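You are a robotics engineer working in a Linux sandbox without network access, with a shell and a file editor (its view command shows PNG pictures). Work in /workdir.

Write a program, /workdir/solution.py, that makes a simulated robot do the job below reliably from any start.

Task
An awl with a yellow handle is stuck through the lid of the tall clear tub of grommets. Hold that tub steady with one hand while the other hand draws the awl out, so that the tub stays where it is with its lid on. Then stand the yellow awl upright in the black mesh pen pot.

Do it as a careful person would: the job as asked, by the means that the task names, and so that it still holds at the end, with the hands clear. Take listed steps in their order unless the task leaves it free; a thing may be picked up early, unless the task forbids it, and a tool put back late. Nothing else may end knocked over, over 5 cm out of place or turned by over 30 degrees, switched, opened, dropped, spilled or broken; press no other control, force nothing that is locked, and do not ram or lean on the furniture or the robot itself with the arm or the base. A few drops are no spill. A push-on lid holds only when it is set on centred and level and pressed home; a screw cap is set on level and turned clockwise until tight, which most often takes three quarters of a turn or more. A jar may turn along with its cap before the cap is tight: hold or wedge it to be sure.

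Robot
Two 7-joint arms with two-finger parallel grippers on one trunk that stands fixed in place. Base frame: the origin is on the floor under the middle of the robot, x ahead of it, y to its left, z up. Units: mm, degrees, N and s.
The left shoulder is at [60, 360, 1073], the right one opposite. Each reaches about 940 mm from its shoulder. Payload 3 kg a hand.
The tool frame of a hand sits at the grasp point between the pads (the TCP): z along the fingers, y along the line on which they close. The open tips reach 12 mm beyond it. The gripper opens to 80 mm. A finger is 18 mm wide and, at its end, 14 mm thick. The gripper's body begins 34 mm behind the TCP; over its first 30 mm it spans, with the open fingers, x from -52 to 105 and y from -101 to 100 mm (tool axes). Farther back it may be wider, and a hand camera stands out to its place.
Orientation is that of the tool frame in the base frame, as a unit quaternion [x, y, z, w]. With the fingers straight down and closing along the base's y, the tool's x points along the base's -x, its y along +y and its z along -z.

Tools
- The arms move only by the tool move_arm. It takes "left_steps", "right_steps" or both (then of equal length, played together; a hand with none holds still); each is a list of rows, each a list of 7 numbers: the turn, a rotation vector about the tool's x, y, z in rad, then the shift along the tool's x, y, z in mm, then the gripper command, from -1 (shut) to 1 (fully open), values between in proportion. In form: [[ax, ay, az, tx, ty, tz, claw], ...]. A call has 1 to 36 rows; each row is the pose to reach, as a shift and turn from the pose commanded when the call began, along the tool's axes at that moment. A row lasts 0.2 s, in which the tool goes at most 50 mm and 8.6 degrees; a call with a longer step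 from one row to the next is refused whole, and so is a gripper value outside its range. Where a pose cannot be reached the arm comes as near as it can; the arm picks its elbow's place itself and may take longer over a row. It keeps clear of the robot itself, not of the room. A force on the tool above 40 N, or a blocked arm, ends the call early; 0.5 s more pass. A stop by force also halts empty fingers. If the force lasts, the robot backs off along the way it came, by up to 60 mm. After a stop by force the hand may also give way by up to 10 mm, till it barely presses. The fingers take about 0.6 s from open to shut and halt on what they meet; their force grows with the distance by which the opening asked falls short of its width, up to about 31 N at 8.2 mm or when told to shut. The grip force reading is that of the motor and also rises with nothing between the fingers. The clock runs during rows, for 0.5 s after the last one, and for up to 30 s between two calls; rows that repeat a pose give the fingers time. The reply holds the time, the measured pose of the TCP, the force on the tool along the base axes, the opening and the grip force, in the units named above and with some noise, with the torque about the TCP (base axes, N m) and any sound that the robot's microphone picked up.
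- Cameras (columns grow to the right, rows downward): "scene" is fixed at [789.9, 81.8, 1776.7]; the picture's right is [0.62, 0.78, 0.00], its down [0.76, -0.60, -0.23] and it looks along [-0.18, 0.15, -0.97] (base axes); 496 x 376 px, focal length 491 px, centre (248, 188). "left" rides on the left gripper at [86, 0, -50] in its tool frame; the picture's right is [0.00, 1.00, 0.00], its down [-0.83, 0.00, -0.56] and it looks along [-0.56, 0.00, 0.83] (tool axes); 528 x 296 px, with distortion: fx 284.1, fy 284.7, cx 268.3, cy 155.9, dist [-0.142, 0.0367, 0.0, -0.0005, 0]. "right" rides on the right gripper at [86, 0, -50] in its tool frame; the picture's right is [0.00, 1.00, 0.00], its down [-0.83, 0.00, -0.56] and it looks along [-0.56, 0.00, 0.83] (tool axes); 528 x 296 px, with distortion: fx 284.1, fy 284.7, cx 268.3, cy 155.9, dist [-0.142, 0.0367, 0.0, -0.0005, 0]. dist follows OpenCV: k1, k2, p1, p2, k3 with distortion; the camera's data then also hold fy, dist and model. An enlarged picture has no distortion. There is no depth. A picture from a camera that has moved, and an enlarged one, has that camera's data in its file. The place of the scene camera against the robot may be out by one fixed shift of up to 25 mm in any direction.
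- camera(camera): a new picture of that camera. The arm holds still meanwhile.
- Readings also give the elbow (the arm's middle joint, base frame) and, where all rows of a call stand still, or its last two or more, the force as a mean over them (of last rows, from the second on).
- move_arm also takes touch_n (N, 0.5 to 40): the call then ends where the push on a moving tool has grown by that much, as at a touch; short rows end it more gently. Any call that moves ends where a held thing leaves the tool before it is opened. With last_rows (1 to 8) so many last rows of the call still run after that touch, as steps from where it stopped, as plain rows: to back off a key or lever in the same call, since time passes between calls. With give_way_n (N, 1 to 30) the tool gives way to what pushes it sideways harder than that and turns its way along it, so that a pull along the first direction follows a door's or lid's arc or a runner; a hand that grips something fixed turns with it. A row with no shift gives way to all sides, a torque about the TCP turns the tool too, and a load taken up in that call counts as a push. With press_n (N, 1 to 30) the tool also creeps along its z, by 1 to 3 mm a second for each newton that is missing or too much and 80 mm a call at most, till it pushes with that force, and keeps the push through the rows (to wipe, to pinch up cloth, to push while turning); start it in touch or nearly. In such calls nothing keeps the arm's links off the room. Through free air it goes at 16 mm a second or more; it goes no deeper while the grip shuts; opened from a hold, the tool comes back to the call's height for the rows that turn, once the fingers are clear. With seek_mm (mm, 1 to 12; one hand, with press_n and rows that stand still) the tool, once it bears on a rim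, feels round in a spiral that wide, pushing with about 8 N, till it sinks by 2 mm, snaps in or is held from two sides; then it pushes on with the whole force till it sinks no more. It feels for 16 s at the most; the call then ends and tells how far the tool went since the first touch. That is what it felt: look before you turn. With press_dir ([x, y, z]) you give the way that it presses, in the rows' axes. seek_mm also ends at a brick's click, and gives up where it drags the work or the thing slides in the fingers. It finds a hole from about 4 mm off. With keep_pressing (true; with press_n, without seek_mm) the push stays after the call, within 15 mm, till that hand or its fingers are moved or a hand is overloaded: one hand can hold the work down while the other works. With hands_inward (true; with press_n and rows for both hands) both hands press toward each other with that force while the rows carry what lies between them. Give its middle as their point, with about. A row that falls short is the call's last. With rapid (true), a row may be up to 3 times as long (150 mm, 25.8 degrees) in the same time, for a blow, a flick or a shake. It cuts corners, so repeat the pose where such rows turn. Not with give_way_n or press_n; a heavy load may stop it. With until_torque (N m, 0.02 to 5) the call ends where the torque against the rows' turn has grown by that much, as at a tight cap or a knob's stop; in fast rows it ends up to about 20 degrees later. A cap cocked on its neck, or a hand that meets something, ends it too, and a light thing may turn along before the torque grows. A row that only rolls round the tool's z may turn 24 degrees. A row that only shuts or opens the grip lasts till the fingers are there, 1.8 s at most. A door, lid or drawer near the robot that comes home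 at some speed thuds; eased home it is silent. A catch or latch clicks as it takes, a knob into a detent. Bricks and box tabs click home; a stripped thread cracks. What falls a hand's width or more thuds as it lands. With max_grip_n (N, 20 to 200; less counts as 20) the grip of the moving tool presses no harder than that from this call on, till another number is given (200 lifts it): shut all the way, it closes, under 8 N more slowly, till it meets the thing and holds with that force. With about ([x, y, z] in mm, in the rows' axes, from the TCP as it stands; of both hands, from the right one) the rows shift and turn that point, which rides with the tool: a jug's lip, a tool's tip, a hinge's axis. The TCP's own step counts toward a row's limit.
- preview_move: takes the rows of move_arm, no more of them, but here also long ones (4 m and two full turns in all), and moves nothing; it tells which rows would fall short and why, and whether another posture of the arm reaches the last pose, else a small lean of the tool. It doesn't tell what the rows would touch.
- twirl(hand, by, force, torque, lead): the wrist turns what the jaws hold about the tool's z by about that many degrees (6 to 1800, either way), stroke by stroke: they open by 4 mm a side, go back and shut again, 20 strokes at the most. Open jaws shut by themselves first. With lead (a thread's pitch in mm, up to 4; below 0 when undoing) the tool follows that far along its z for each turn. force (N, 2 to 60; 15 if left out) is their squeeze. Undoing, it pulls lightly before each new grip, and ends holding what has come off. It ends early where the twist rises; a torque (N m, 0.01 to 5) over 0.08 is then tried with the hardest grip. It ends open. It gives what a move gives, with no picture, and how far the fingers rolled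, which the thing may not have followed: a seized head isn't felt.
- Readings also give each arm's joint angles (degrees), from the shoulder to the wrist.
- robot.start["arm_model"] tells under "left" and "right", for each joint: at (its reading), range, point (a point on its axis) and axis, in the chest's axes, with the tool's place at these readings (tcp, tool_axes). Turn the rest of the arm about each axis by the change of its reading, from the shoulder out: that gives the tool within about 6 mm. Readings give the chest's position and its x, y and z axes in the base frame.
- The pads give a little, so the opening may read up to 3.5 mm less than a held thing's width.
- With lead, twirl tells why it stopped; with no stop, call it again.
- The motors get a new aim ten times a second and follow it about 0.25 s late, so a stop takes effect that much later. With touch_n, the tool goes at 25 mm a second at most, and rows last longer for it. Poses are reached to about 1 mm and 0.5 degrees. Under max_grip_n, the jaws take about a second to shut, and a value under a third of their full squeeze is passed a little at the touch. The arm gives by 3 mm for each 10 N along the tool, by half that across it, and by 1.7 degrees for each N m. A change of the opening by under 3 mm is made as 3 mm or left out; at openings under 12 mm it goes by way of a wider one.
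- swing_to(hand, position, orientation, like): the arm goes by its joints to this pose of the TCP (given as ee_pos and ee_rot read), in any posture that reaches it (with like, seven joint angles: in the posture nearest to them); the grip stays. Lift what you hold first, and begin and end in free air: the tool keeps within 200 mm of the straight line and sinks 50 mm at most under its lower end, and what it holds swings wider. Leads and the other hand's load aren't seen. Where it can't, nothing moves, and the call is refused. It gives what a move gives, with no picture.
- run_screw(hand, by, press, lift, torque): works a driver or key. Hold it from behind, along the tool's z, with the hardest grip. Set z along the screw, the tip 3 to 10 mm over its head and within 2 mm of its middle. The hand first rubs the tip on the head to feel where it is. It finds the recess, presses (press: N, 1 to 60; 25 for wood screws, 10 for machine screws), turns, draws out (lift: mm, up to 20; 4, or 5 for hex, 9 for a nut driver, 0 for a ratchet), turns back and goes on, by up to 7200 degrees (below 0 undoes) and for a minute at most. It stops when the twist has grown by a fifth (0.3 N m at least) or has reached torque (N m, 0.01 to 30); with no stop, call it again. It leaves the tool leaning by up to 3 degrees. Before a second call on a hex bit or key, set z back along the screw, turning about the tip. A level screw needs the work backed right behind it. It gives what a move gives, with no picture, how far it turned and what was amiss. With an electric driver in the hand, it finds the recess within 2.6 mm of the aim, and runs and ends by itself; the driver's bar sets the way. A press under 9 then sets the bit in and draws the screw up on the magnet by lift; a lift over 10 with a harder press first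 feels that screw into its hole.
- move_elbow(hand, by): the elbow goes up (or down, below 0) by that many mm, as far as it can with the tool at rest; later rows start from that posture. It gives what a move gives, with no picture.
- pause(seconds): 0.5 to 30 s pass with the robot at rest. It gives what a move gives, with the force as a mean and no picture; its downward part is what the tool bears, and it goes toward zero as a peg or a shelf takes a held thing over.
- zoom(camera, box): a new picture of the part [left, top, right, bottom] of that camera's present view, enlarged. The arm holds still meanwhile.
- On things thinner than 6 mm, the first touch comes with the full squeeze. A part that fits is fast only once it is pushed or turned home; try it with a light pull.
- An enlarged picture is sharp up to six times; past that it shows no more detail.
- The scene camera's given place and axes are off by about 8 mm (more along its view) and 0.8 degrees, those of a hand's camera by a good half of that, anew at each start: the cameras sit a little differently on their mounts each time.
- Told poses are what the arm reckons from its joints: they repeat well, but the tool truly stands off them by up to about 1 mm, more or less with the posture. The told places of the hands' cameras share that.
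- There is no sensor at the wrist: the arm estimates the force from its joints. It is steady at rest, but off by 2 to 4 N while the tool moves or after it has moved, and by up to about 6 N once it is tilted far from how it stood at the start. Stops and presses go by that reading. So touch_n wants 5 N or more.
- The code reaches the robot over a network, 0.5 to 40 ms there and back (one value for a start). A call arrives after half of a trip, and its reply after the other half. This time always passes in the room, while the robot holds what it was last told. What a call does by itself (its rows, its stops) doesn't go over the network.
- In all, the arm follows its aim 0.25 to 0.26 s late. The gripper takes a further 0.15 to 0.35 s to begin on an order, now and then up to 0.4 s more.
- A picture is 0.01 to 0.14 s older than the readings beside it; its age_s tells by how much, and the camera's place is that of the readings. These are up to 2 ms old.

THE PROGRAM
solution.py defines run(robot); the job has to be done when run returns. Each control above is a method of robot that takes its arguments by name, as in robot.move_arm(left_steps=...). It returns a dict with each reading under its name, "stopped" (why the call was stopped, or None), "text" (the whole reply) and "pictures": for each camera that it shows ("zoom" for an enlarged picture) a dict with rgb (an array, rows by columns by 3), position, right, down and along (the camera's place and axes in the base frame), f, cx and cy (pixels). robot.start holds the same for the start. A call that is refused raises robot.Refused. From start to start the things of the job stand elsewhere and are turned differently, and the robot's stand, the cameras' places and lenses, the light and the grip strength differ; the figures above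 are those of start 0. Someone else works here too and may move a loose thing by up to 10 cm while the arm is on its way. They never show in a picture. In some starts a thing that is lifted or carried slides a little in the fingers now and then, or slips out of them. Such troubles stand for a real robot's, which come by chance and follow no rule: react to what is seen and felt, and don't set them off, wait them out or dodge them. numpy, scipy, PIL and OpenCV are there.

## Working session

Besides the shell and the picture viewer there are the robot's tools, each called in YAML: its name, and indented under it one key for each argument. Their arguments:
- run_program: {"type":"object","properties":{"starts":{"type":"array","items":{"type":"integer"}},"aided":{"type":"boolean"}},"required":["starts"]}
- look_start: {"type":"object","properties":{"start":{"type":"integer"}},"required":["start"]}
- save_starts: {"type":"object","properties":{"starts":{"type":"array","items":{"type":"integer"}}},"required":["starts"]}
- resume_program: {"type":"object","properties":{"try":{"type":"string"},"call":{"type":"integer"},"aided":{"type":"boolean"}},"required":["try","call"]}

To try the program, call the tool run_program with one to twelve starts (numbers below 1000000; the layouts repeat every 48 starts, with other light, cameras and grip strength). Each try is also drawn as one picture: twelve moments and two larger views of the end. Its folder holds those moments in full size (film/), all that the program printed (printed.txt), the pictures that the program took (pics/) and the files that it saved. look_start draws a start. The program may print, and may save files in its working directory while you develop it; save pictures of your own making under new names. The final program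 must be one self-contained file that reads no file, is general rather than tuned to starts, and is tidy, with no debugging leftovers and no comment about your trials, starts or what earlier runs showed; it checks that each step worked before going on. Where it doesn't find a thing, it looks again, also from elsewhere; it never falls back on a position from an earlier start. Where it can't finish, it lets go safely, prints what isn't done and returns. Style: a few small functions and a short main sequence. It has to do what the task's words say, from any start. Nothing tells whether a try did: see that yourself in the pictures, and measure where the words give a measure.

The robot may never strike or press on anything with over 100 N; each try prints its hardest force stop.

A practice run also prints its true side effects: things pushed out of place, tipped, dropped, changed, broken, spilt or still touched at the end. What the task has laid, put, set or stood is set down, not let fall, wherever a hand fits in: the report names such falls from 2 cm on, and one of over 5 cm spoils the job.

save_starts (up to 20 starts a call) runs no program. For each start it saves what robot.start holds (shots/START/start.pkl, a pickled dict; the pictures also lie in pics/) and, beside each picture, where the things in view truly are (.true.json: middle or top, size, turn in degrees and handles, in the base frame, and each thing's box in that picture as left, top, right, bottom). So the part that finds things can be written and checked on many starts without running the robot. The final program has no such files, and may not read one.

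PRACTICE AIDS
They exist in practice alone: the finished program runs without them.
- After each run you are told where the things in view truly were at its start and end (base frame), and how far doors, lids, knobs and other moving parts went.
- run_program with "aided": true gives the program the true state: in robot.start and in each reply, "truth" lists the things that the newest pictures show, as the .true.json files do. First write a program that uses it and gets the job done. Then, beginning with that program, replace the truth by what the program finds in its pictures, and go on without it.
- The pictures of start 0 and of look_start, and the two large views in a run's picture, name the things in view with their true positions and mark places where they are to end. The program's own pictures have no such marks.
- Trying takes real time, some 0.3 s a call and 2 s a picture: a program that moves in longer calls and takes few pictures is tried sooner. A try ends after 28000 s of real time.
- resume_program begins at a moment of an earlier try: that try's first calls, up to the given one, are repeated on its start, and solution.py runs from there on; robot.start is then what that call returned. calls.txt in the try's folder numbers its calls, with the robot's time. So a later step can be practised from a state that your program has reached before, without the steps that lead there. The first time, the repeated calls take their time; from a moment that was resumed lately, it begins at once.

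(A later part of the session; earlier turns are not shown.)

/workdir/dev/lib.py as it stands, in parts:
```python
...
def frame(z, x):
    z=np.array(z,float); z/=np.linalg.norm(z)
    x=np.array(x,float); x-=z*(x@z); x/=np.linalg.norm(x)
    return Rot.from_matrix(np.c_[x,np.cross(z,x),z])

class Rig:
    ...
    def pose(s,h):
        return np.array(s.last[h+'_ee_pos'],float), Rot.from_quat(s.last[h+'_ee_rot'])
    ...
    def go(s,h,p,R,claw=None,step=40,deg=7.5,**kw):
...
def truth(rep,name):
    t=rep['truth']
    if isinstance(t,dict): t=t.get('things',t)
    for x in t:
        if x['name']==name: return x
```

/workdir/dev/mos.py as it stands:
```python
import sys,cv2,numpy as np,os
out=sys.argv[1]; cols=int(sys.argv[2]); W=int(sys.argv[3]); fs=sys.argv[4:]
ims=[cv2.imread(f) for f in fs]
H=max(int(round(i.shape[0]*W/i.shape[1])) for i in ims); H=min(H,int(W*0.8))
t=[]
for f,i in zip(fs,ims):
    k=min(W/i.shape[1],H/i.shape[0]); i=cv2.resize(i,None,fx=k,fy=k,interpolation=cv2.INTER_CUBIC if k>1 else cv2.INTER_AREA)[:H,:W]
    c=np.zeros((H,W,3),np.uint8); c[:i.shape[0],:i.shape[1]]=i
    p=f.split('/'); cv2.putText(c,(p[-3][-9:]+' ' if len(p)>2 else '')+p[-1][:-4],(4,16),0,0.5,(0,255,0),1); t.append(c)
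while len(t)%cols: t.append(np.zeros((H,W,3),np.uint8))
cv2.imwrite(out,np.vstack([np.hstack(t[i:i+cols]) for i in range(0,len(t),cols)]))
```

run_program:
  starts: [0]
  aided: true

```text
start 0: the program ran to its end; ended at 37 s after 35 calls; force stops 0; side effects: awl yellow is still touched; picture: runs/008_start0/film.png
truly, at the start (base frame, mm): tall tub middle [650.0, 28.0, 812.0], turned -90.0 degrees; grommet awl middle [649.0, 28.0, 819.0], turned -70.0 degrees; pen pot middle [829.0, 380.0, 809.0], turned -151.0 degrees; tall tub lid middle [650.0, 28.0, 863.0], turned -90.0 degrees
truly, at the end (base frame, mm): tall tub middle [651.0, 28.0, 812.0], turned -90.0 degrees; grommet awl middle [650.0, 28.0, 943.0], turned -70.0 degrees; pen pot middle [829.0, 380.0, 809.0], turned -151.0 degrees; tall tub lid middle [651.0, 28.0, 863.0], turned -90.0 degrees
.7, -2.1, 876.9]
    tall tub [650.0, 28.0, 812.0] 0 [760.0, 864.0] [92.0, 92.0, 104.0]
    tall tub lid [650.0, 28.0, 863.0] 0 [858.0, 868.0] [98.0, 98.0, 9.0]
    grommet awl [650.0, 28.0, 828.0] 1 [773.0, 884.0] [11.0, 12.0, 111.0]
left at [650.5  28.  893.6] err [ 0.4 -0.2  0.6] 0.3 F [-0.7, -0.6, -0.7] gap 11.1 stop None q [11.3, 35.9, 21.0, 96.5, -16.1, 50.4, -86.2]
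    holder [-1.1, -2.7, 11.8] [629.7, -2.0, 876.9]
left at [650.3  27.4 898.1] err [ 0.2 -0.8  0.1] 0.5 F [-0.6, 0.1, 0.0] gap 11.1 stop None q [11.2, 35.8, 21.2, 96.0, -15.4, 51.6, -86.2]
    holder [-1.1, -2.6, 12.0] [629.7, -2.0, 876.9]
left at [650.1  28.7 906.8] err [ 0.   0.5 -1.2] 0.4 F [-0.7, -1.6, -1.0] gap 11.1 stop None q [10.7, 34.7, 21.6, 96.6, -15.2, 51.5, -87.0]
    holder [-1.5, -2.0, 12.4] [629.7, -1.9, 876.9]
    tall tub [650.0, 28.0, 812.0] 0 [760.0, 864.0] [92.0, 92.0, 104.0]
    tall tub lid [650.0, 28.0, 863.0] 0 [858.0, 868.0] [98.0, 98.0, 9.0]
    grommet awl [650.0, 28.0, 848.0] 1 [792.0, 903.0] [11.0, 12.0, 111.0]
left at [650.   28.5 919.4] err [-0.1  0.3  1.4] 0.4 F [0.0, -1.3, -0.1] gap 11.1 stop None q [10.7, 33.8, 21.8, 96.0, -14.8, 53.3, -86.6]
    holder [-1.4, -2.0, 12.3] [629.9, -1.6, 876.8]
left at [649.6  27.9 937.8] err [-0.5 -0.3 -0.2] 0.5 F [-0.2, 0.0, -1.2] gap 11.1 stop None q [10.7, 32.2, 22.0, 95.6, -14.6, 55.1, -86.6]
    holder [-1.7, -1.1, 12.3] [630.0, -1.7, 876.8]
left at [650.1  28.2 968.1] err [0.  0.  0.1] 0.2 F [-0.6, 0.8, 0.2] gap 11.1 stop None q [9.9, 29.9, 23.0, 94.6, -13.2, 58.0, -87.9]
    holder [-1.3, -1.4, 10.8] [630.0, -1.8, 876.8]
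left at [ 650.4   28.7 1002.4] err [ 0.3  0.5 -0.6] 0.2 F [-1.0, -0.3, 0.0] gap 11.1 stop None q [9.5, 27.8, 23.6, 92.7, -12.1, 61.9, -88.6]
    holder [-1.3, -1.4, 11.6] [630.1, -1.7, 876.8]
    tall tub [650.0, 28.0, 812.0] 0 [760.0, 864.0] [92.0, 92.0, 104.0]
    tall tub lid [650.0, 28.0, 863.0] 0 [858.0, 868.0] [98.0, 98.0, 9.0]
    grommet awl [650.0, 28.0, 943.0] 1 [887.0, 999.0] [11.0, 12.0, 111.0]
right at [628.9  -1.9 879.8] err [-1.2 -0.2 -7. ] 0.8 F [-0.7, -3.0, -1.4] gap 0.0 stop None q [13.0, 31.8, 14.8, 117.5, 141.4, 43.8, -166.9]
right at [560.6 -99.3 896.8] err [-0.7  0.7  0. ] 0.4 F [-1.0, -0.1, -1.1] gap 0.0 stop None q [6.4, 17.3, 12.4, 139.2, 136.6, 54.0, -166.3]
    tall tub [651.0, 28.0, 812.0] 0 [760.0, 864.0] [92.0, 92.0, 104.0]
    tall tub lid [651.0, 28.0, 863.0] 0 [858.0, 867.0] [98.0, 98.0, 9.0]
    grommet awl [650.0, 28.0, 943.0] 1 [887.0, 998.0] [11.0, 12.0, 111.0]
```

```bash
cd /workdir; d=$(ls -d runs/* | tail -1); head -22 $d/printed.txt | cut -c1-200;  python3 dev/mos.py pics/a.png 4 490 $(ls $d/pics/*.png | tail -n +4)
```

```text
left at [ 650.3   27.5 1024.9] err [ 0.3 -0.5 -0.1] 0.2 F [-0.1, 0.3, 0.9] gap 79.9 stop None q [16.1, 25.6, 16.0, 91.0, -7.6, 64.4, -39.3]
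left at [ 649.6   28.9 1024.7] err [-0.4  0.9 -0.3] 0.1 F [0.2, 0.1, -0.3] gap 27.7 stop None q [9.7, 26.6, 23.6, 91.0, -11.3, 64.9, -89.2]
right at [593.5 -53.  939. ] err [-0.5 -1.1 -0.1] 0.1 F [-1.3, -1.6, -0.3] gap 0.0 stop None q [10.1, 17.0, 13.9, 130.9, 137.7, 46.3, -161.3]
right at [629.1  -2.7 891.6] err [0.7 0.1 0.5] 0.1 F [-1.5, -1.6, -4.2] gap 0.0 stop None q [12.3, 30.4, 15.5, 118.2, 141.3, 43.8, -166.3]
right at [628.9  -2.9 877.6] err [ 0.5 -0.1  8.5] 0.1 F [0.0, -2.9, 0.4] gap 0.0 stop stopped in row 9 (right hand): the force on the tool changed by as much as was asked; the commanded pose now lies 
[629.6, -2.3, 876.9] [-1.7, -3.6, 11.5]
    tall tub [650.0, 28.0, 812.0] 0 [760.0, 864.0] [92.0, 92.0, 104.0]
    tall tub lid [650.0, 28.0, 863.0] 0 [858.0, 868.0] [98.0, 98.0, 9.0]
    grommet awl [649.0, 28.0, 819.0] 2 [764.0, 875.0] [11.0, 12.0, 111.0]
left at [649.4  28.3 889.9] err [-0.6  0.3 -0.1] 0.2 F [-0.2, 0.2, 0.8] gap 27.7 stop None q [11.3, 36.2, 20.9, 96.7, -15.8, 50.1, -86.2]
left at [650.1  28.2 878. ] err [ 0.1  0.2 13. ] 0.2 F [-0.9, 0.9, 0.1] gap 27.7 stop stopped in row 10 (left hand): the force on the tool changed by as much as was asked; the commanded pose now lies 
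left at [649.9  28.2 878.2] err [-0.2  0.  -0.5] 0.6 F [-0.3, 0.4, -0.1] gap 27.7 stop None q [11.7, 37.2, 20.4, 96.8, -16.8, 48.9, -85.9]
left at [650.2  28.6 879. ] err [0.1 0.4 0.3] 0.2 F [-0.6, -0.2, -0.1] gap 11.1 stop None q [11.4, 37.3, 20.6, 96.6, -16.3, 49.1, -85.9]
11.1 30.9
    tall tub [650.0, 28.0, 812.0] 0 [760.0, 865.0] [92.0, 92.0, 104.0]
    tall tub lid [650.0, 27.0, 863.0] 0 [858.0, 868.0] [98.0, 98.0, 9.0]
    grommet awl [650.0, 28.0, 820.0] 1 [764.0, 875.0] [11.0, 12.0, 111.0]
left at [650.   28.7 881.1] err [-0.1  0.5  0.1] 0.2 F [-0.5, 0.3, -0.2] gap 11.1 stop None q [11.4, 37.0, 20.7, 96.7, -16.2, 49.3, -86.0]
    holder [-0.7, -1.8, 11.6] [629.7, -2.5, 876.9]
left at [650.1  27.9 883.9] err [ 0.  -0.3 -0.1] 0.2 F [-0.4, 0.6, -0.6] gap 11.1 stop None q [11.4, 36.9, 20.8, 96.6, -16.1, 49.6, -86.0]
    holder [-1.5, -3.5, 12.6] [629.7, -2.1, 876.9]
left at [649.9  28.  887.6] err [-0.2 -0.2 -0.4] 0.4 F [-0.6, -0.6, -0.8] gap 11.1 stop None q [11.5, 36.4, 20.8, 96.7, -16.3, 49.8, -86.1]
```

View /workdir/pics/a.png

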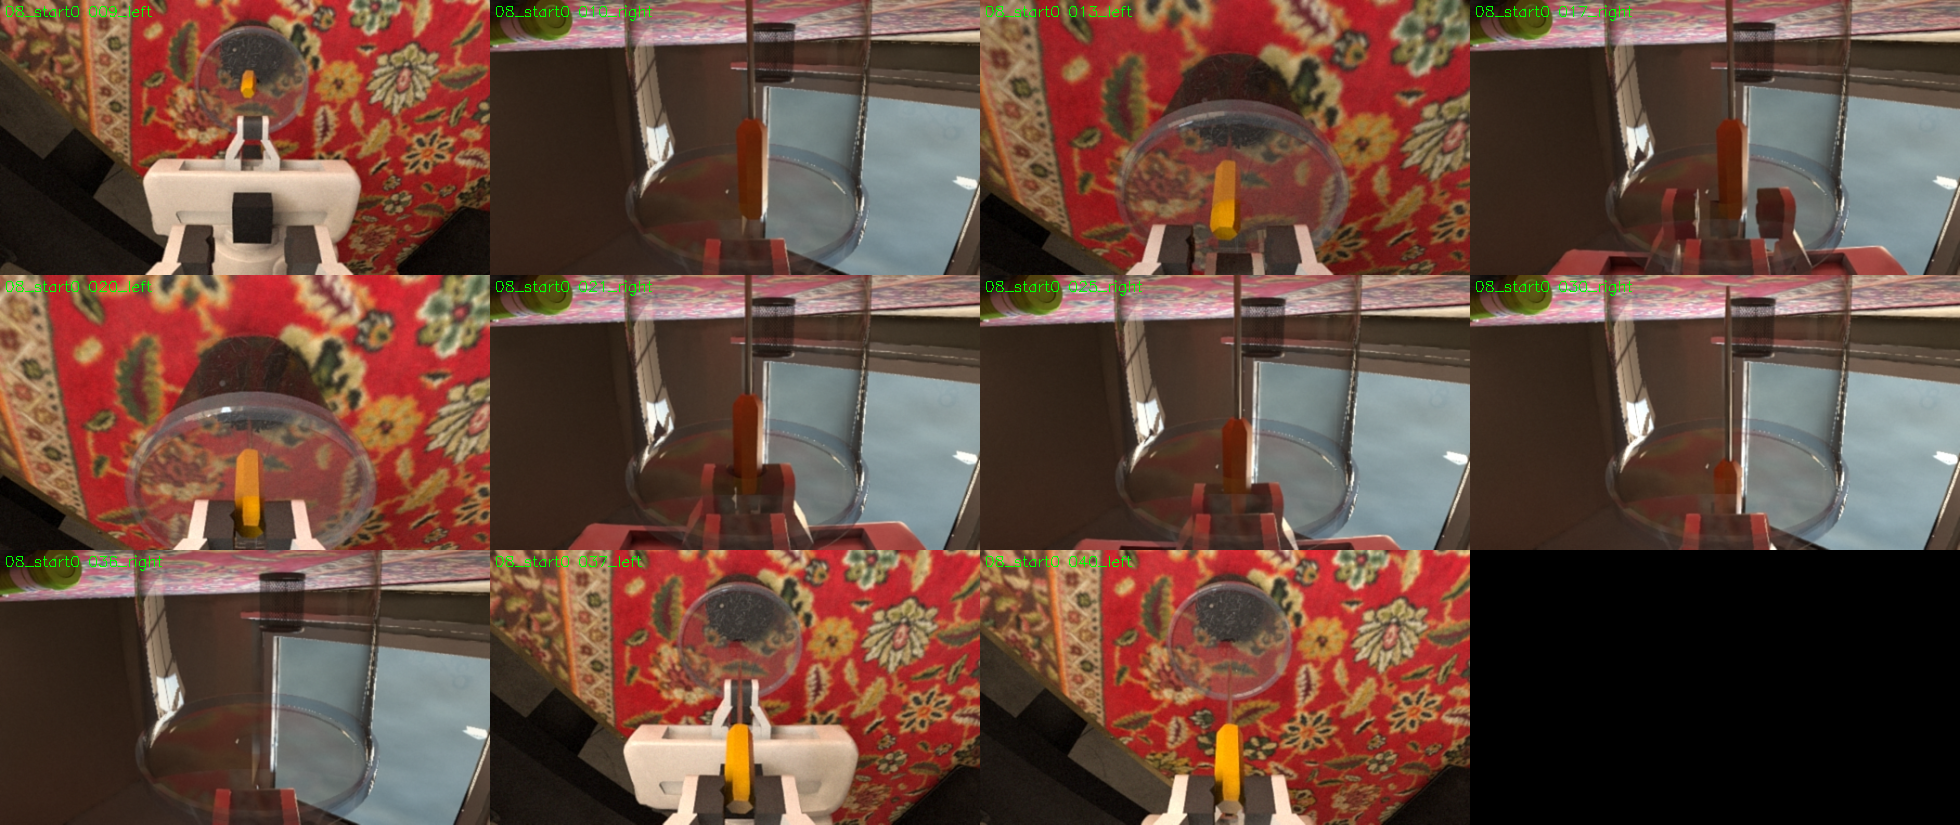

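```bash
cd /workdir; cat > dev/e5.py <<'E'
def show(rep,names=('tall tub','tall tub lid','grommet awl')):
    for n in names:
        t=truth(rep,n)
        if t: print('   ',n,t['centre'],t['tilt'],t['foot_top_z'],t['size'])
def run(robot):
    g=Rig(robot)
    tub=np.array(truth(robot.start,'tall tub')['centre']); pot=np.array(truth(robot.start,'pen pot')['centre'])
    awl=np.array([tub[0],tub[1],875])
    psi=np.radians(55); u=np.array([np.cos(psi),np.sin(psi),0]); up=np.array([0,0,1.])
    RL=frame(-up,u)
    g.go('left',awl+[0,0,150],frame(-up,[-0.3,1,0]))
    g.go('left',awl+[0,0,150],RL,claw=-0.3)
    th=np.radians(82); z=u*np.sin(th)-up*np.cos(th)
    RH=frame(z,up)
    tip=np.array([tub[0],tub[1],814])
    g.go('right',[500,-200,1050],frame([0,0.7,-0.7],[1,0,0]))
    g.go('right',tip-12*z+[0,0,80]-u*90,RH)
    g.go('right',tip-12*z-u*60,RH)
    show(robot.camera(camera='right'))
    for d in (24,20,17,14):
        g.go('right',tip-12*z-u*d,RH,step=5)
        show(robot.camera(camera='right'),['tall tub'])
    for gap in (76,73,70,65):
        r=robot.move_arm(right_steps=[[0,0,0,0,0,0,gap/40-1]]*5); g.last=r
        print(gap,r['right_finger_gap'],r['right_gripper_force'],r['right_contact_force'])
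        show(robot.camera(camera='right'),['tall tub'])
    g.claw['right']=65/40-1
    g.last=robot.pause(seconds=10); print(g.last['right_finger_gap'],g.last['right_gripper_force'])
    show(robot.camera(camera='left'))
    g.go('left',awl+[0,0,15],RL)
    robot.camera(camera='right')
    g.go('left',awl+[0,0,-10],RL,touch_n=6,step=2)
    robot.camera(camera='right')
    robot.camera(camera='scene')
    ph,_=g.pose('right')
    g.go('left',awl+[0,0,100],RL)
    g.go('right',ph+[0,0,6],RH,step=2)
    show(robot.camera(camera='right'))
    g.go('right',ph,RH,step=2)
E
cat dev/lib.py dev/e5.py > solution.py
```

```text
(no output)
```

run_program:
  starts: [0]
  aided: true

```text
start 0: the program ran to its end; ended at 42 s after 33 calls; force stops 0; side effects: none; picture: runs/009_start0/film.png
truly, at the start (base frame, mm): tall tub middle [650.0, 28.0, 812.0], turned -90.0 degrees; grommet awl middle [649.0, 28.0, 819.0], turned -70.0 degrees; pen pot middle [829.0, 380.0, 809.0], turned -151.0 degrees; tall tub lid middle [650.0, 28.0, 863.0], turned -90.0 degrees
truly, at the end (base frame, mm): tall tub middle [650.0, 28.0, 812.0], turned -90.0 degrees; grommet awl middle [649.0, 28.0, 819.0], turned -70.0 degrees; pen pot middle [829.0, 380.0, 809.0], turned -151.0 degrees; tall tub lid middle [650.0, 28.0, 863.0], turned -90.0 degrees
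2.1, -98.7, -106.5, 118.0, -164.1, 7.7, -113.6]
    tall tub [650.0, 28.0, 812.0] 0 [760.0, 864.0] [92.0, 92.0, 104.0]
right at [592.6 -60.6 898.4] err [-39.1 -62.5  82.7] 8.9 F [-0.8, -2.2, -0.2] gap 79.9 stop None q [123.6, -98.4, -106.8, 116.3, -164.0, 7.2, -113.8]
    tall tub [650.0, 28.0, 812.0] 0 [760.0, 864.0] [92.0, 92.0, 104.0]
right at [597.1 -55.5 893.2] err [-36.3 -59.8  77.5] 8.6 F [-1.6, -1.5, -1.7] gap 79.9 stop None q [125.1, -98.7, -106.9, 114.4, -164.2, 6.5, -114.2]
    tall tub [650.0, 28.0, 812.0] 0 [760.0, 864.0] [92.0, 92.0, 104.0]
right at [601.3 -50.6 888.8] err [-33.9 -57.4  73.1] 9.1 F [-0.4, -2.2, -1.5] gap 79.9 stop None q [126.5, -98.6, -107.0, 113.1, -163.8, 6.4, -114.2]
    tall tub [650.0, 28.0, 812.0] 0 [760.0, 864.0] [92.0, 92.0, 104.0]
76 76.0 0.1 [-0.5, -2.2, -1.4]
    tall tub [650.0, 28.0, 812.0] 0 [760.0, 864.0] [92.0, 92.0, 104.0]
73 72.9 0.1 [-0.4, -2.2, -1.5]
    tall tub [650.0, 28.0, 812.0] 0 [760.0, 864.0] [92.0, 92.0, 104.0]
70 70.0 0.0 [-0.4, -2.2, -1.5]
    tall tub [650.0, 28.0, 812.0] 0 [760.0, 864.0] [92.0, 92.0, 104.0]
65 65.0 0.1 [-0.4, -2.1, -1.4]
    tall tub [650.0, 28.0, 812.0] 0 [760.0, 864.0] [92.0, 92.0, 104.0]
65.0 0.0
    tall tub [650.0, 28.0, 812.0] 0 [760.0, 864.0] [92.0, 92.0, 104.0]
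    tall tub lid [650.0, 28.0, 863.0] 0 [858.0, 867.0] [98.0, 98.0, 9.0]
    grommet awl [649.0, 28.0, 819.0] 2 [764.0, 875.0] [11.0, 12.0, 111.0]
left at [649.7  27.7 890.6] err [-0.3 -0.3  0.6] 0.2 F [-1.1, 0.0, 1.7] gap 27.7 stop None q [11.3, 36.2, 21.0, 96.6, -15.8, 50.2, -86.2]
left at [650.5  28.6 878.1] err [ 0.5  0.6 13.1] 0.4 F [-1.4, -0.1, 0.9] gap 27.7 stop stopped in row 9 (left hand): the force on the tool changed by as much as was asked; the commanded pose now lies on the row's line, as far along as the tool got q [11.4, 37.4, 20.7, 96.6, -16.4, 49.1, -86.4]
left at [649.6  28.  974.6] err [-0.4  0.  -0.4] 0.3 F [-1.4, 1.1, 0.2] gap 27.7 stop None q [10.2, 29.5, 22.9, 94.1, -13.3, 59.2, -87.5]
right at [602.7 -51.6 891.5] err [ 1.4 -0.9 -3.3] 8.2 F [-0.4, -3.0, -1.4] gap 65.0 stop None q [126.6, -98.5, -106.8, 112.7, -164.2, 5.7, -114.6]
    tall tub [650.0, 28.0, 812.0] 0 [760.0, 864.0] [92.0, 92.0, 104.0]
    tall tub lid [650.0, 28.0, 863.0] 0 [858.0, 867.0] [98.0, 98.0, 9.0]
    grommet awl [649.0, 28.0, 819.0] 2 [764.0, 875.0] [11.0, 12.0, 111.0]
right at [602.8 -51.7 893. ] err [ 1.5 -1.   4.2] 8.0 F [-0.3, -2.1, -1.8] gap 65.0 stop None q [126.5, -98.2, -106.7, 112.9, -164.3, 6.0, -114.7]
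```

```bash
cd /workdir; d=$(ls -d runs/* | tail -1); head -8 $d/printed.txt | cut -c1-200;  python3 dev/mos.py pics/a.png 4 490 $(ls $d/pics/*.png | tail -n +4)
```

```text
left at [ 650.3   27.5 1024.9] err [ 0.3 -0.5 -0.1] 0.2 F [-0.1, 0.3, 0.9] gap 79.9 stop None q [16.1, 25.6, 16.0, 91.0, -7.6, 64.4, -39.3]
left at [ 649.6   28.9 1024.7] err [-0.4  0.9 -0.3] 0.1 F [0.2, 0.1, -0.3] gap 27.7 stop None q [9.7, 26.6, 23.6, 91.0, -11.3, 64.9, -89.2]
right at [ 500.1 -199.8 1049.5] err [ 0.1  0.2 -0.5] 0.3 F [-0.4, -1.4, 0.0] gap 79.9 stop None q [89.7, -65.8, -78.8, 144.1, -29.6, 44.5, -145.8]
right at [582.1 -71.9 913.6] err [ -9.5 -16.4  17.9] 9.3 F [-0.9, -2.0, 0.4] gap 79.9 stop None q [119.9, -98.9, -106.0, 120.6, -164.1, 8.8, -112.9]
right at [584.2 -70.1 909.7] err [-24.6 -39.2  94. ] 9.2 F [-1.5, -2.3, -0.6] gap 79.9 stop None q [120.6, -98.6, -106.3, 119.9, -164.0, 8.9, -113.1]
    tall tub [650.0, 28.0, 812.0] 0 [760.0, 864.0] [92.0, 92.0, 104.0]
    tall tub lid [650.0, 28.0, 863.0] 0 [858.0, 867.0] [98.0, 98.0, 9.0]
    grommet awl [649.0, 28.0, 819.0] 2 [764.0, 875.0] [11.0, 12.0, 111.0]
```

View /workdir/pics/a.png

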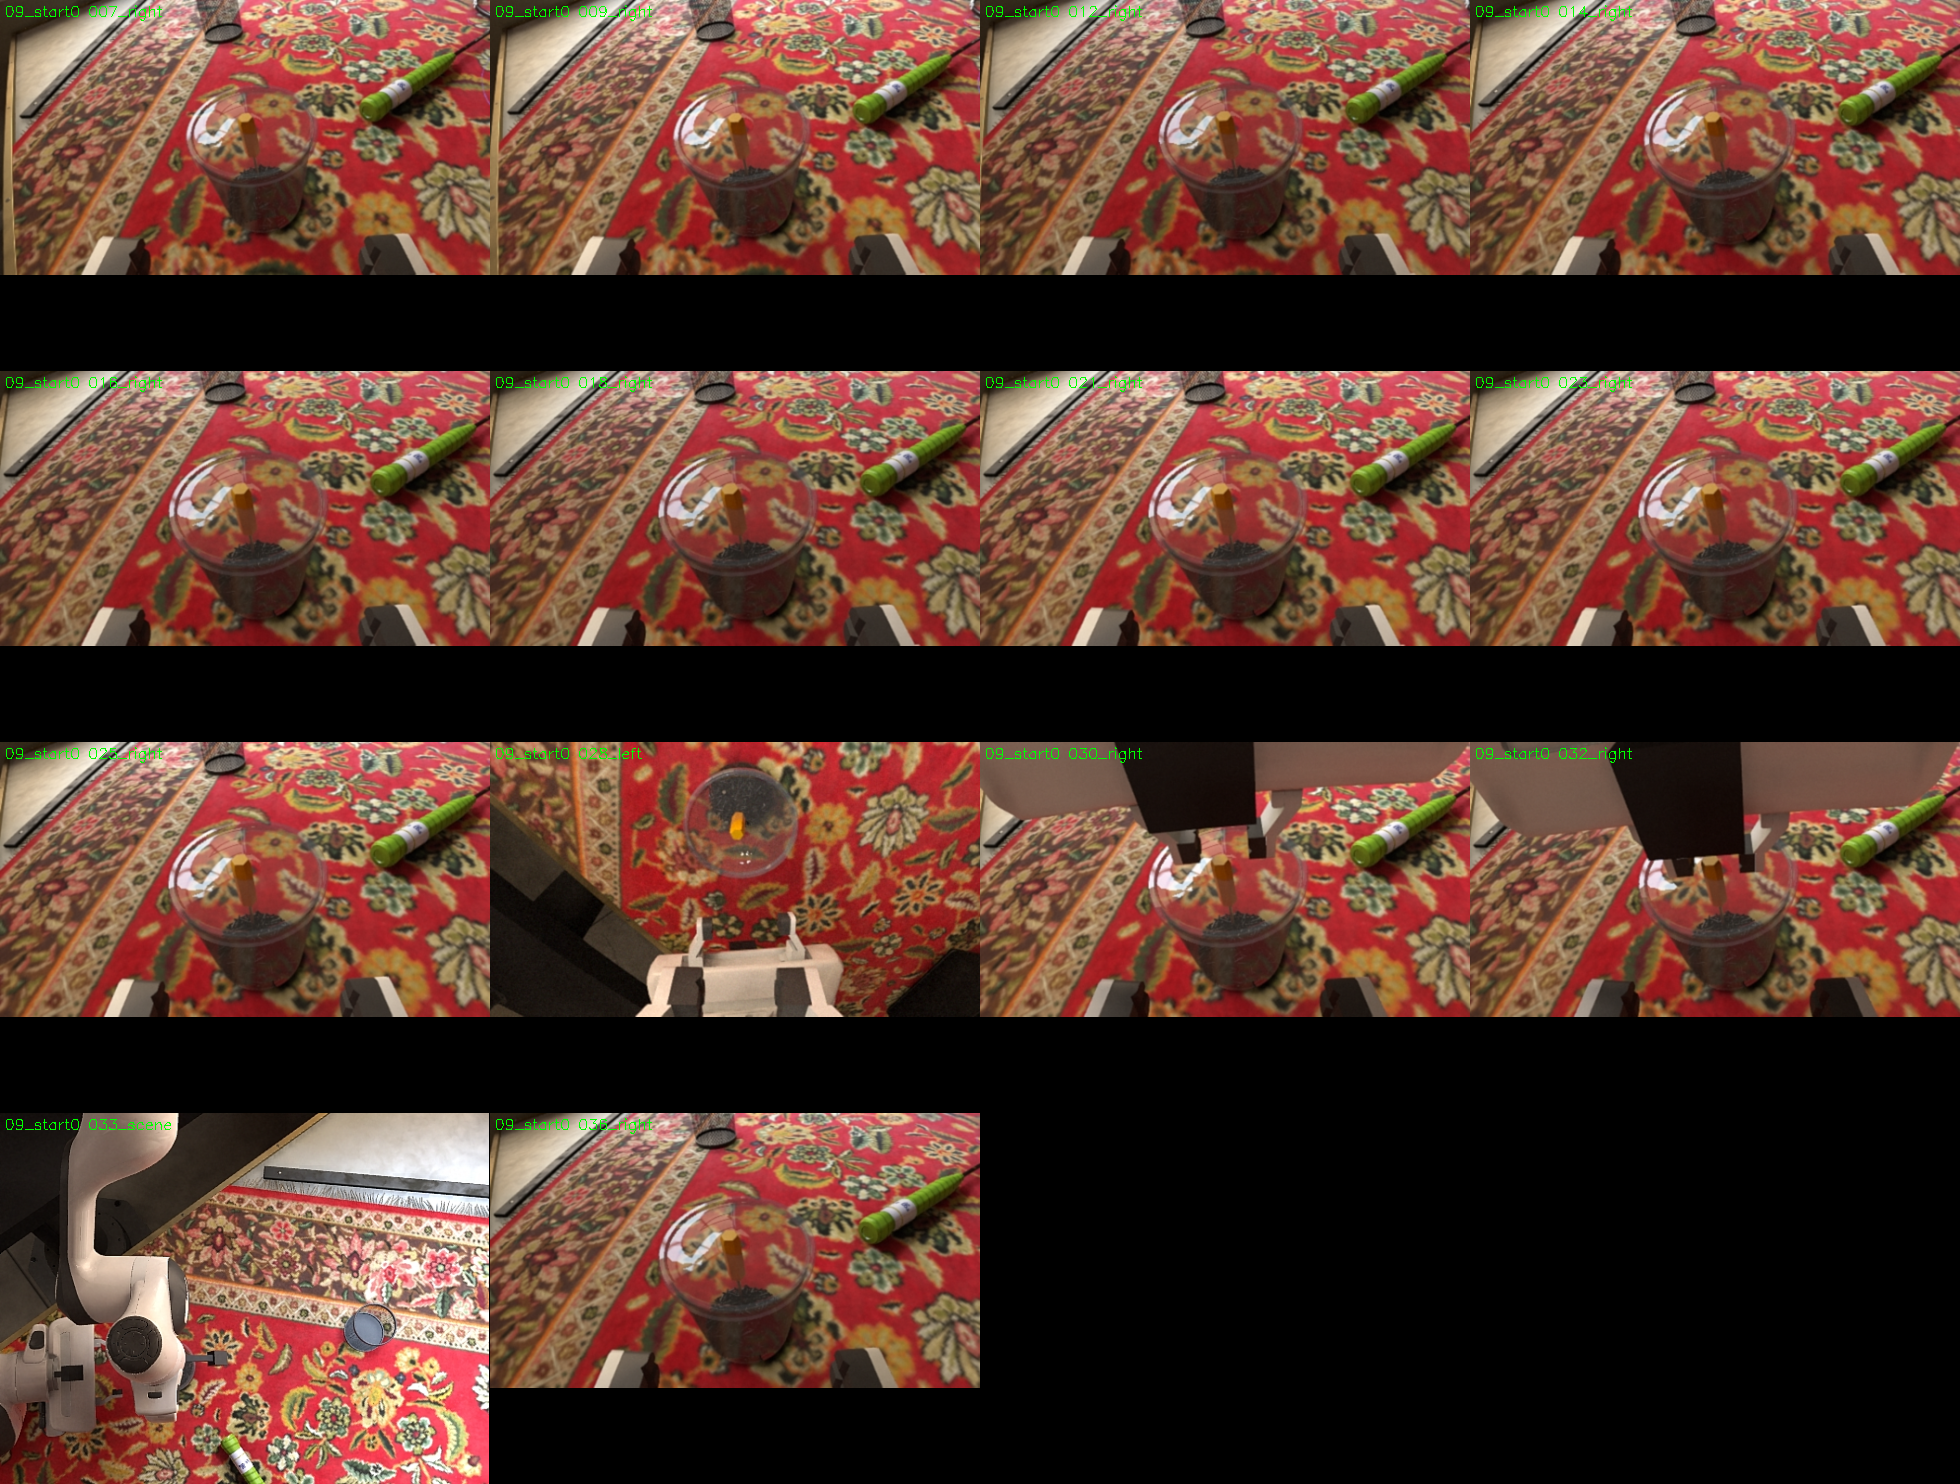

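```bash
cd /workdir; python3 - <<'E'
s=open('dev/e5.py').read()
s=s.replace("""    g.go('right',[500,-200,1050],frame([0,0.7,-0.7],[1,0,0]))
    g.go('right',tip-12*z+[0,0,80]-u*90,RH)
""","""    g.last=robot.swing_to(hand='right',position=list(tip-12*z+[0,0,130]-u*120),orientation=list(RH.as_quat()),like=[22.8, 20, -12.7, 135, 123.7, 70, 17.9]); print(g.last['t'],g.last['right_joint angles'])
""")
open('dev/e5.py','w').write(s)
E
cat dev/lib.py dev/e5.py > solution.py
```

```text
(no output)
```

run_program:
  starts: [0]
  aided: true

```text
start 0: the program ran to its end; ended at 39 s after 32 calls; force stops 0; side effects: none; picture: runs/010_start0/film.png
truly, at the start (base frame, mm): tall tub middle [650.0, 28.0, 812.0], turned -90.0 degrees; grommet awl middle [649.0, 28.0, 819.0], turned -70.0 degrees; pen pot middle [829.0, 380.0, 809.0], turned -151.0 degrees; tall tub lid middle [650.0, 28.0, 863.0], turned -90.0 degrees
truly, at the end (base frame, mm): tall tub middle [661.0, 41.0, 812.0], turned -83.0 degrees; grommet awl middle [660.0, 40.0, 819.0], turned -58.0 degrees; pen pot middle [829.0, 380.0, 809.0], turned -151.0 degrees; tall tub lid middle [661.0, 41.0, 863.0], turned -83.0 degrees
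 F [-1.6, -3.3, -0.6] gap 79.9 stop None q [27.9, 41.5, -2.5, 116.7, 147.5, 64.0, 13.0]
    tall tub [650.0, 28.0, 812.0] 0 [760.0, 864.0] [92.0, 92.0, 104.0]
right at [631.6   1.7 815.8] err [-0.1 -0.2  0.1] 0.4 F [-1.9, -1.5, -0.1] gap 79.9 stop None q [28.0, 41.8, -2.3, 115.9, 147.5, 63.6, 13.6]
    tall tub [650.0, 28.0, 812.0] 0 [760.0, 864.0] [92.0, 92.0, 104.0]
right at [633.4   4.  815.7] err [-0.  -0.3  0. ] 0.1 F [-0.8, -2.3, -1.3] gap 79.9 stop None q [28.1, 42.1, -2.3, 115.4, 147.7, 63.2, 13.2]
    tall tub [650.0, 28.0, 812.0] 0 [760.0, 864.0] [92.0, 92.0, 104.0]
right at [635.2   7.4 815.5] err [ 0.   0.6 -0.2] 0.1 F [-1.1, -2.9, -1.3] gap 79.9 stop None q [28.3, 42.4, -2.2, 114.7, 147.9, 62.8, 13.3]
    tall tub [652.0, 30.0, 812.0] 0 [760.0, 864.0] [92.0, 92.0, 104.0]
76 77.8 5.6 [-0.8, -2.8, -1.4]
    tall tub [652.0, 29.0, 812.0] 0 [760.0, 864.0] [92.0, 92.0, 104.0]
73 72.7 0.1 [-0.9, -2.9, -1.5]
    tall tub [659.0, 38.0, 812.0] 0 [760.0, 864.0] [92.0, 92.0, 104.0]
70 69.7 0.0 [-0.8, -3.0, -1.5]
    tall tub [659.0, 38.0, 812.0] 0 [760.0, 864.0] [92.0, 92.0, 104.0]
65 64.8 0.0 [-0.9, -3.1, -1.2]
    tall tub [661.0, 41.0, 812.0] 0 [760.0, 864.0] [92.0, 92.0, 104.0]
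64.8 0.1
    tall tub [661.0, 41.0, 812.0] 0 [760.0, 864.0] [92.0, 92.0, 104.0]
    tall tub lid [661.0, 41.0, 863.0] 0 [858.0, 867.0] [98.0, 98.0, 9.0]
    grommet awl [661.0, 40.0, 819.0] 2 [764.0, 875.0] [11.0, 12.0, 111.0]
left at [650.2  27.6 890.2] err [ 0.2 -0.4  0.2] 0.2 F [-0.3, 0.6, 0.8] gap 27.7 stop None q [11.3, 36.3, 20.9, 96.5, -15.8, 50.2, -86.2]
left at [650.4  28.1 878. ] err [ 0.4  0.1 13. ] 0.2 F [-0.5, 0.6, 1.6] gap 27.7 stop stopped in row 9 (left hand): the force on the tool changed by as much as was asked; the commanded pose now lies on the row's line, as far along as the tool got q [11.5, 37.4, 20.6, 96.6, -16.3, 49.1, -85.9]
left at [649.8  28.  975.1] err [-0.2  0.   0.1] 0.4 F [0.1, -0.7, -1.1] gap 27.7 stop None q [10.1, 29.5, 23.0, 94.1, -13.4, 59.2, -87.8]
right at [635.1   7.2 821.6] err [-0.1 -0.2  0. ] 0.1 F [-0.4, -1.7, -2.2] gap 64.8 stop None q [28.2, 41.5, -2.1, 115.2, 147.7, 62.4, 13.5]
    tall tub [661.0, 41.0, 812.0] 0 [760.0, 864.0] [92.0, 92.0, 104.0]
    tall tub lid [661.0, 41.0, 863.0] 0 [858.0, 868.0] [98.0, 98.0, 9.0]
    grommet awl [660.0, 40.0, 819.0] 2 [764.0, 875.0] [11.0, 12.0, 111.0]
right at [635.1   7.1 815.8] err [-0.1 -0.3  0.2] 0.1 F [0.5, -1.9, -0.5] gap 64.7 stop None q [28.1, 42.3, -2.0, 114.7, 147.8, 62.7, 13.2]
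```

```bash
cd /workdir; d=$(ls -d runs/* | tail -1); head -10 $d/printed.txt | cut -c1-200;  python3 dev/mos.py pics/a.png 3 490 $(ls $d/pics/*.png | tail -n 6)
```

```text
left at [ 650.3   27.5 1024.9] err [ 0.3 -0.5 -0.1] 0.2 F [-0.1, 0.3, 0.9] gap 79.9 stop None q [16.1, 25.6, 16.0, 91.0, -7.6, 64.4, -39.3]
left at [ 649.6   28.9 1024.7] err [-0.4  0.9 -0.3] 0.1 F [0.2, 0.1, -0.3] gap 27.7 stop None q [9.7, 26.6, 23.6, 91.0, -11.3, 64.9, -89.2]
8.4 [24.9, 13.8, -5.0, 138.9, 139.3, 60.9, 18.5]
right at [608.5 -30.7 815.9] err [-0.3  0.2  0.2] 0.3 F [-0.1, -2.3, -0.2] gap 79.9 stop None q [26.8, 38.7, -3.6, 123.2, 146.1, 67.9, 11.9]
    tall tub [650.0, 28.0, 812.0] 0 [760.0, 864.0] [92.0, 92.0, 104.0]
    tall tub lid [650.0, 28.0, 863.0] 0 [858.0, 867.0] [98.0, 98.0, 9.0]
    grommet awl [649.0, 28.0, 819.0] 2 [764.0, 875.0] [11.0, 12.0, 111.0]
right at [629.1  -1.5 815.7] err [-0.3 -0.1  0. ] 0.1 F [-1.6, -3.3, -0.6] gap 79.9 stop None q [27.9, 41.5, -2.5, 116.7, 147.5, 64.0, 13.0]
    tall tub [650.0, 28.0, 812.0] 0 [760.0, 864.0] [92.0, 92.0, 104.0]
right at [631.6   1.7 815.8] err [-0.1 -0.2  0.1] 0.4 F [-1.9, -1.5, -0.1] gap 79.9 stop None q [28.0, 41.8, -2.3, 115.9, 147.5, 63.6, 13.6]
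```

View /workdir/pics/a.png

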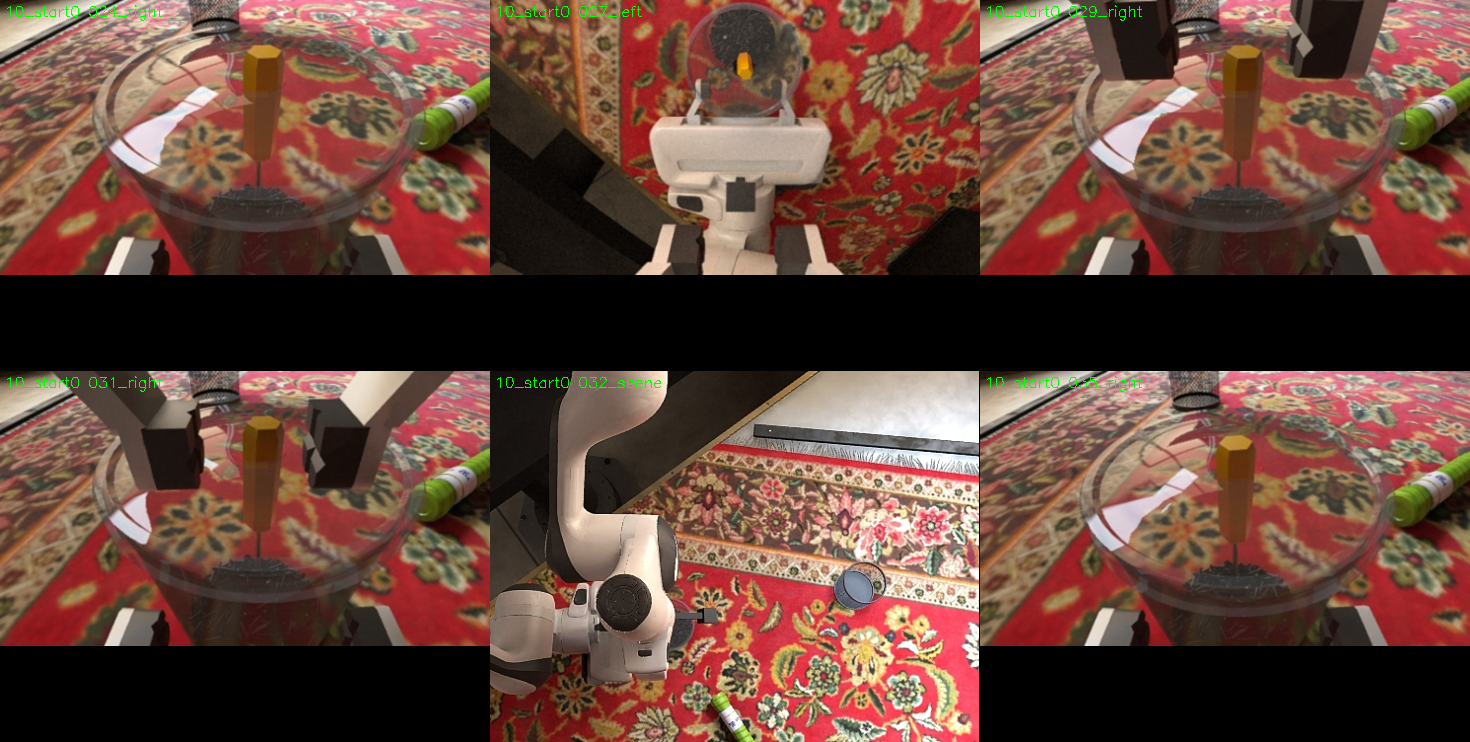

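```bash
cd /workdir; cat > dev/e6.py <<'E'
def tubat(robot):
    t=truth(robot.camera(camera='right'),'tall tub'); return np.array(t['centre']),t['yaw'],t['tilt']
def run(robot):
    g=Rig(robot)
    up=np.array([0,0,1.])
    g.go('left',[450,420,1100],frame(-up,[-1,0,0]))
    first=True
    for thd,z0,psid,d in[(72,797,55,12),(72,797,45,12),(72,797,63,12),(64,787,55,10),(64,787,48,10)]:
        tub,_,_=tubat(robot) if not first else (np.array(truth(robot.start,'tall tub')['centre']),0,0)
        psi=np.radians(psid); u=np.array([np.cos(psi),np.sin(psi),0])
        th=np.radians(thd); z=u*np.sin(th)-up*np.cos(th)
        RH=frame(z,up)
        tip=np.array([tub[0],tub[1],z0])-u*9*np.cos(th)
        if first: g.last=robot.swing_to(hand='right',position=list(tip-12*z+[0,0,130]-u*120),orientation=list(RH.as_quat()),like=[22.8, 20, -12.7, 135, 123.7, 70, 17.9])
        first=False
        g.go('right',tip-12*z-u*60,RH,claw=1)
        g.go('right',tip-12*z-u*d,RH,step=8)
        t,yaw,tilt=tubat(robot); print('==',thd,z0,psid,'pushed',(t-tub)@u,yaw,tilt)
        for gap in (76,73,70):
            r=robot.move_arm(right_steps=[[0,0,0,0,0,0,gap/40-1]]*8); g.last=r
            r2=robot.pause(seconds=8)
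            t,yaw,tilt=tubat(robot); print('   ',gap,r['right_finger_gap'],r['right_gripper_force'],'later',r2['right_finger_gap'],r2['right_gripper_force'],round((t-tub)@u,1),yaw,tilt)
            if r2['right_gripper_force']<1: break
        p,_=g.pose('right'); g.go('right',p,RH,claw=1); g.go('right',p-u*50,RH)
E
cat dev/lib.py dev/e6.py > solution.py
```

```text
(no output)
```

run_program:
  starts: [0]
  aided: true

```text
start 0: the program ran to its end; ended at 194 s after 76 calls; force stops 0; side effects: none; picture: runs/011_start0/film.png
truly, at the start (base frame, mm): tall tub middle [650.0, 28.0, 812.0], turned -90.0 degrees; grommet awl middle [649.0, 28.0, 819.0], turned -70.0 degrees; pen pot middle [829.0, 380.0, 809.0], turned -151.0 degrees; tall tub lid middle [650.0, 28.0, 863.0], turned -90.0 degrees
truly, at the end (base frame, mm): tall tub middle [663.0, 39.0, 812.0], turned -108.0 degrees; grommet awl middle [664.0, 40.0, 819.0], turned -83.0 degrees; pen pot middle [829.0, 380.0, 809.0], turned -151.0 degrees; tall tub lid middle [663.0, 39.0, 863.0], turned -108.0 degrees
t [635.8  15.3 800.6] err [ 0.  -0.2 -0.1] 0.5 F [-1.5, -1.4, -0.9] gap 79.7 stop None q [38.4, 42.2, -7.7, 111.9, 162.6, 48.3, 13.1]
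right at [600.7 -20.  800.2] err [ 0.3 -0.1 -0.5] 0.3 F [-1.5, -1.2, -0.8] gap 79.7 stop None q [37.3, 37.3, -8.0, 122.3, 161.3, 53.8, 11.6]
right at [626.6 -28.1 800.7] err [ 0.3  0.  -0. ] 0.2 F [-1.4, -3.2, -0.8] gap 79.7 stop None q [33.6, 41.0, -11.3, 115.9, 133.6, 59.2, 23.3]
right at [648.1  14.  800.7] err [-0.  -0.7 -0. ] 0.2 F [-0.5, -2.9, -1.3] gap 79.7 stop None q [35.1, 44.9, -9.6, 107.8, 135.0, 54.5, 25.6]
== 72 797 63 pushed 1.3449970239279145 -104.0 0
    76 76.9 2.9 later 76.9 3.6 0.9 -104.0 0
    73 74.8 5.9 later 74.8 5.6 2.7 -107.0 0
    70 73.6 12.2 later 73.6 12.7 2.7 -107.0 0
right at [648.2  14.4 800.9] err [-0.1  0.2  0.1] 0.4 F [-0.7, -3.3, -0.6] gap 79.9 stop None q [34.9, 44.9, -9.5, 107.7, 134.9, 54.6, 26.0]
right at [625.1 -30.3 800.3] err [-0.5  0.1 -0.5] 0.2 F [-1.3, -1.5, -0.2] gap 79.9 stop None q [33.6, 40.9, -11.5, 116.4, 133.6, 59.4, 23.1]
right at [619.4 -21.6 792.6] err [ 0.3 -0.4  0.3] 0.4 F [-0.4, -1.0, 0.8] gap 79.9 stop None q [37.5, 39.6, -10.5, 115.6, 142.6, 46.0, 22.9]
right at [648.   20.1 792.2] err [ 0.2  0.4 -0.1] 0.4 F [-1.8, -1.5, -1.0] gap 79.9 stop None q [38.7, 44.6, -9.2, 105.2, 142.7, 40.0, 26.2]
== 64 787 55 pushed 0.5735764363510462 -107.0 0
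    76 77.4 4.7 later 77.4 4.6 0.6 -107.0 0
    73 76.2 11.6 later 76.2 11.3 0.6 -107.0 0
    70 75.5 16.6 later 75.5 16.1 0.6 -107.0 0
right at [647.8  20.1 792.6] err [-0.1  0.1  0. ] 0.4 F [-3.2, -2.6, -1.2] gap 79.9 stop None q [38.7, 44.5, -9.1, 105.3, 142.7, 40.0, 26.1]
right at [619.5 -20.  792. ] err [ 0.3  1.  -0.6] 0.2 F [-1.1, -4.0, -0.9] gap 79.9 stop None q [36.8, 39.6, -9.6, 115.2, 142.1, 45.1, 22.8]
right at [612.9 -16.9 792.4] err [-0.1 -1.4  0.1] 0.4 F [-0.4, -0.8, -1.6] gap 79.9 stop None q [40.1, 38.9, -10.7, 116.6, 153.7, 43.3, 18.9]
right at [646.4  21.7 791.9] err [-0.1  0.1 -0.4] 0.5 F [-1.5, -1.7, -1.2] gap 79.9 stop None q [40.8, 44.4, -9.7, 105.2, 153.4, 37.0, 21.3]
== 64 787 48 pushed 0.0 -107.0 0
    76 77.4 4.2 later 77.4 4.5 -0.7 -107.0 0
    73 76.0 11.6 later 76.0 11.5 -0.7 -107.0 0
    70 75.3 16.6 later 75.3 16.2 -0.7 -107.0 0
right at [646.5  21.8 791.9] err [0. 0. 0.] 0.5 F [-0.4, -1.7, -1.9] gap 79.9 stop None q [40.7, 44.4, -9.6, 105.2, 153.7, 36.8, 21.6]
right at [613.2 -15.3 792.1] err [0.2 0.1 0.2] 0.2 F [-1.0, -1.5, -1.0] gap 79.9 stop None q [39.6, 38.9, -10.0, 116.1, 153.6, 42.3, 18.7]
```

```bash
cd /workdir; d=$(ls -d runs/* | tail -1); grep -v '^right at' $d/printed.txt | cut -c1-200
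```

```text
left at [ 449.6  419.4 1100.1] err [-0.4 -0.6  0.1] 0.3 F [0.2, -0.5, 0.6] gap 79.9 stop None q [-2.8, -28.6, -5.4, 142.8, -2.6, 65.7, -6.5]
== 72 797 55 pushed 0.0 -90.0 0
    76 77.7 5.5 later 77.7 4.8 0.0 -90.0 0
    73 76.4 11.8 later 76.4 12.5 0.0 -90.0 0
    70 71.7 5.0 later 71.7 4.6 7.2 -92.0 1
== 72 797 45 pushed 1.4142135623730951 -94.0 0
    76 76.9 2.4 later 76.9 2.2 2.8 -96.0 0
    73 74.3 4.8 later 74.3 4.5 4.2 -99.0 0
    70 71.5 7.2 later 71.5 7.3 7.1 -103.0 0
== 72 797 63 pushed 1.3449970239279145 -104.0 0
    76 76.9 2.9 later 76.9 3.6 0.9 -104.0 0
    73 74.8 5.9 later 74.8 5.6 2.7 -107.0 0
    70 73.6 12.2 later 73.6 12.7 2.7 -107.0 0
== 64 787 55 pushed 0.5735764363510462 -107.0 0
    76 77.4 4.7 later 77.4 4.6 0.6 -107.0 0
    73 76.2 11.6 later 76.2 11.3 0.6 -107.0 0
    70 75.5 16.6 later 75.5 16.1 0.6 -107.0 0
== 64 787 48 pushed 0.0 -107.0 0
    76 77.4 4.2 later 77.4 4.5 -0.7 -107.0 0
    73 76.0 11.6 later 76.0 11.5 -0.7 -107.0 0
    70 75.3 16.6 later 75.3 16.2 -0.7 -107.0 0
```

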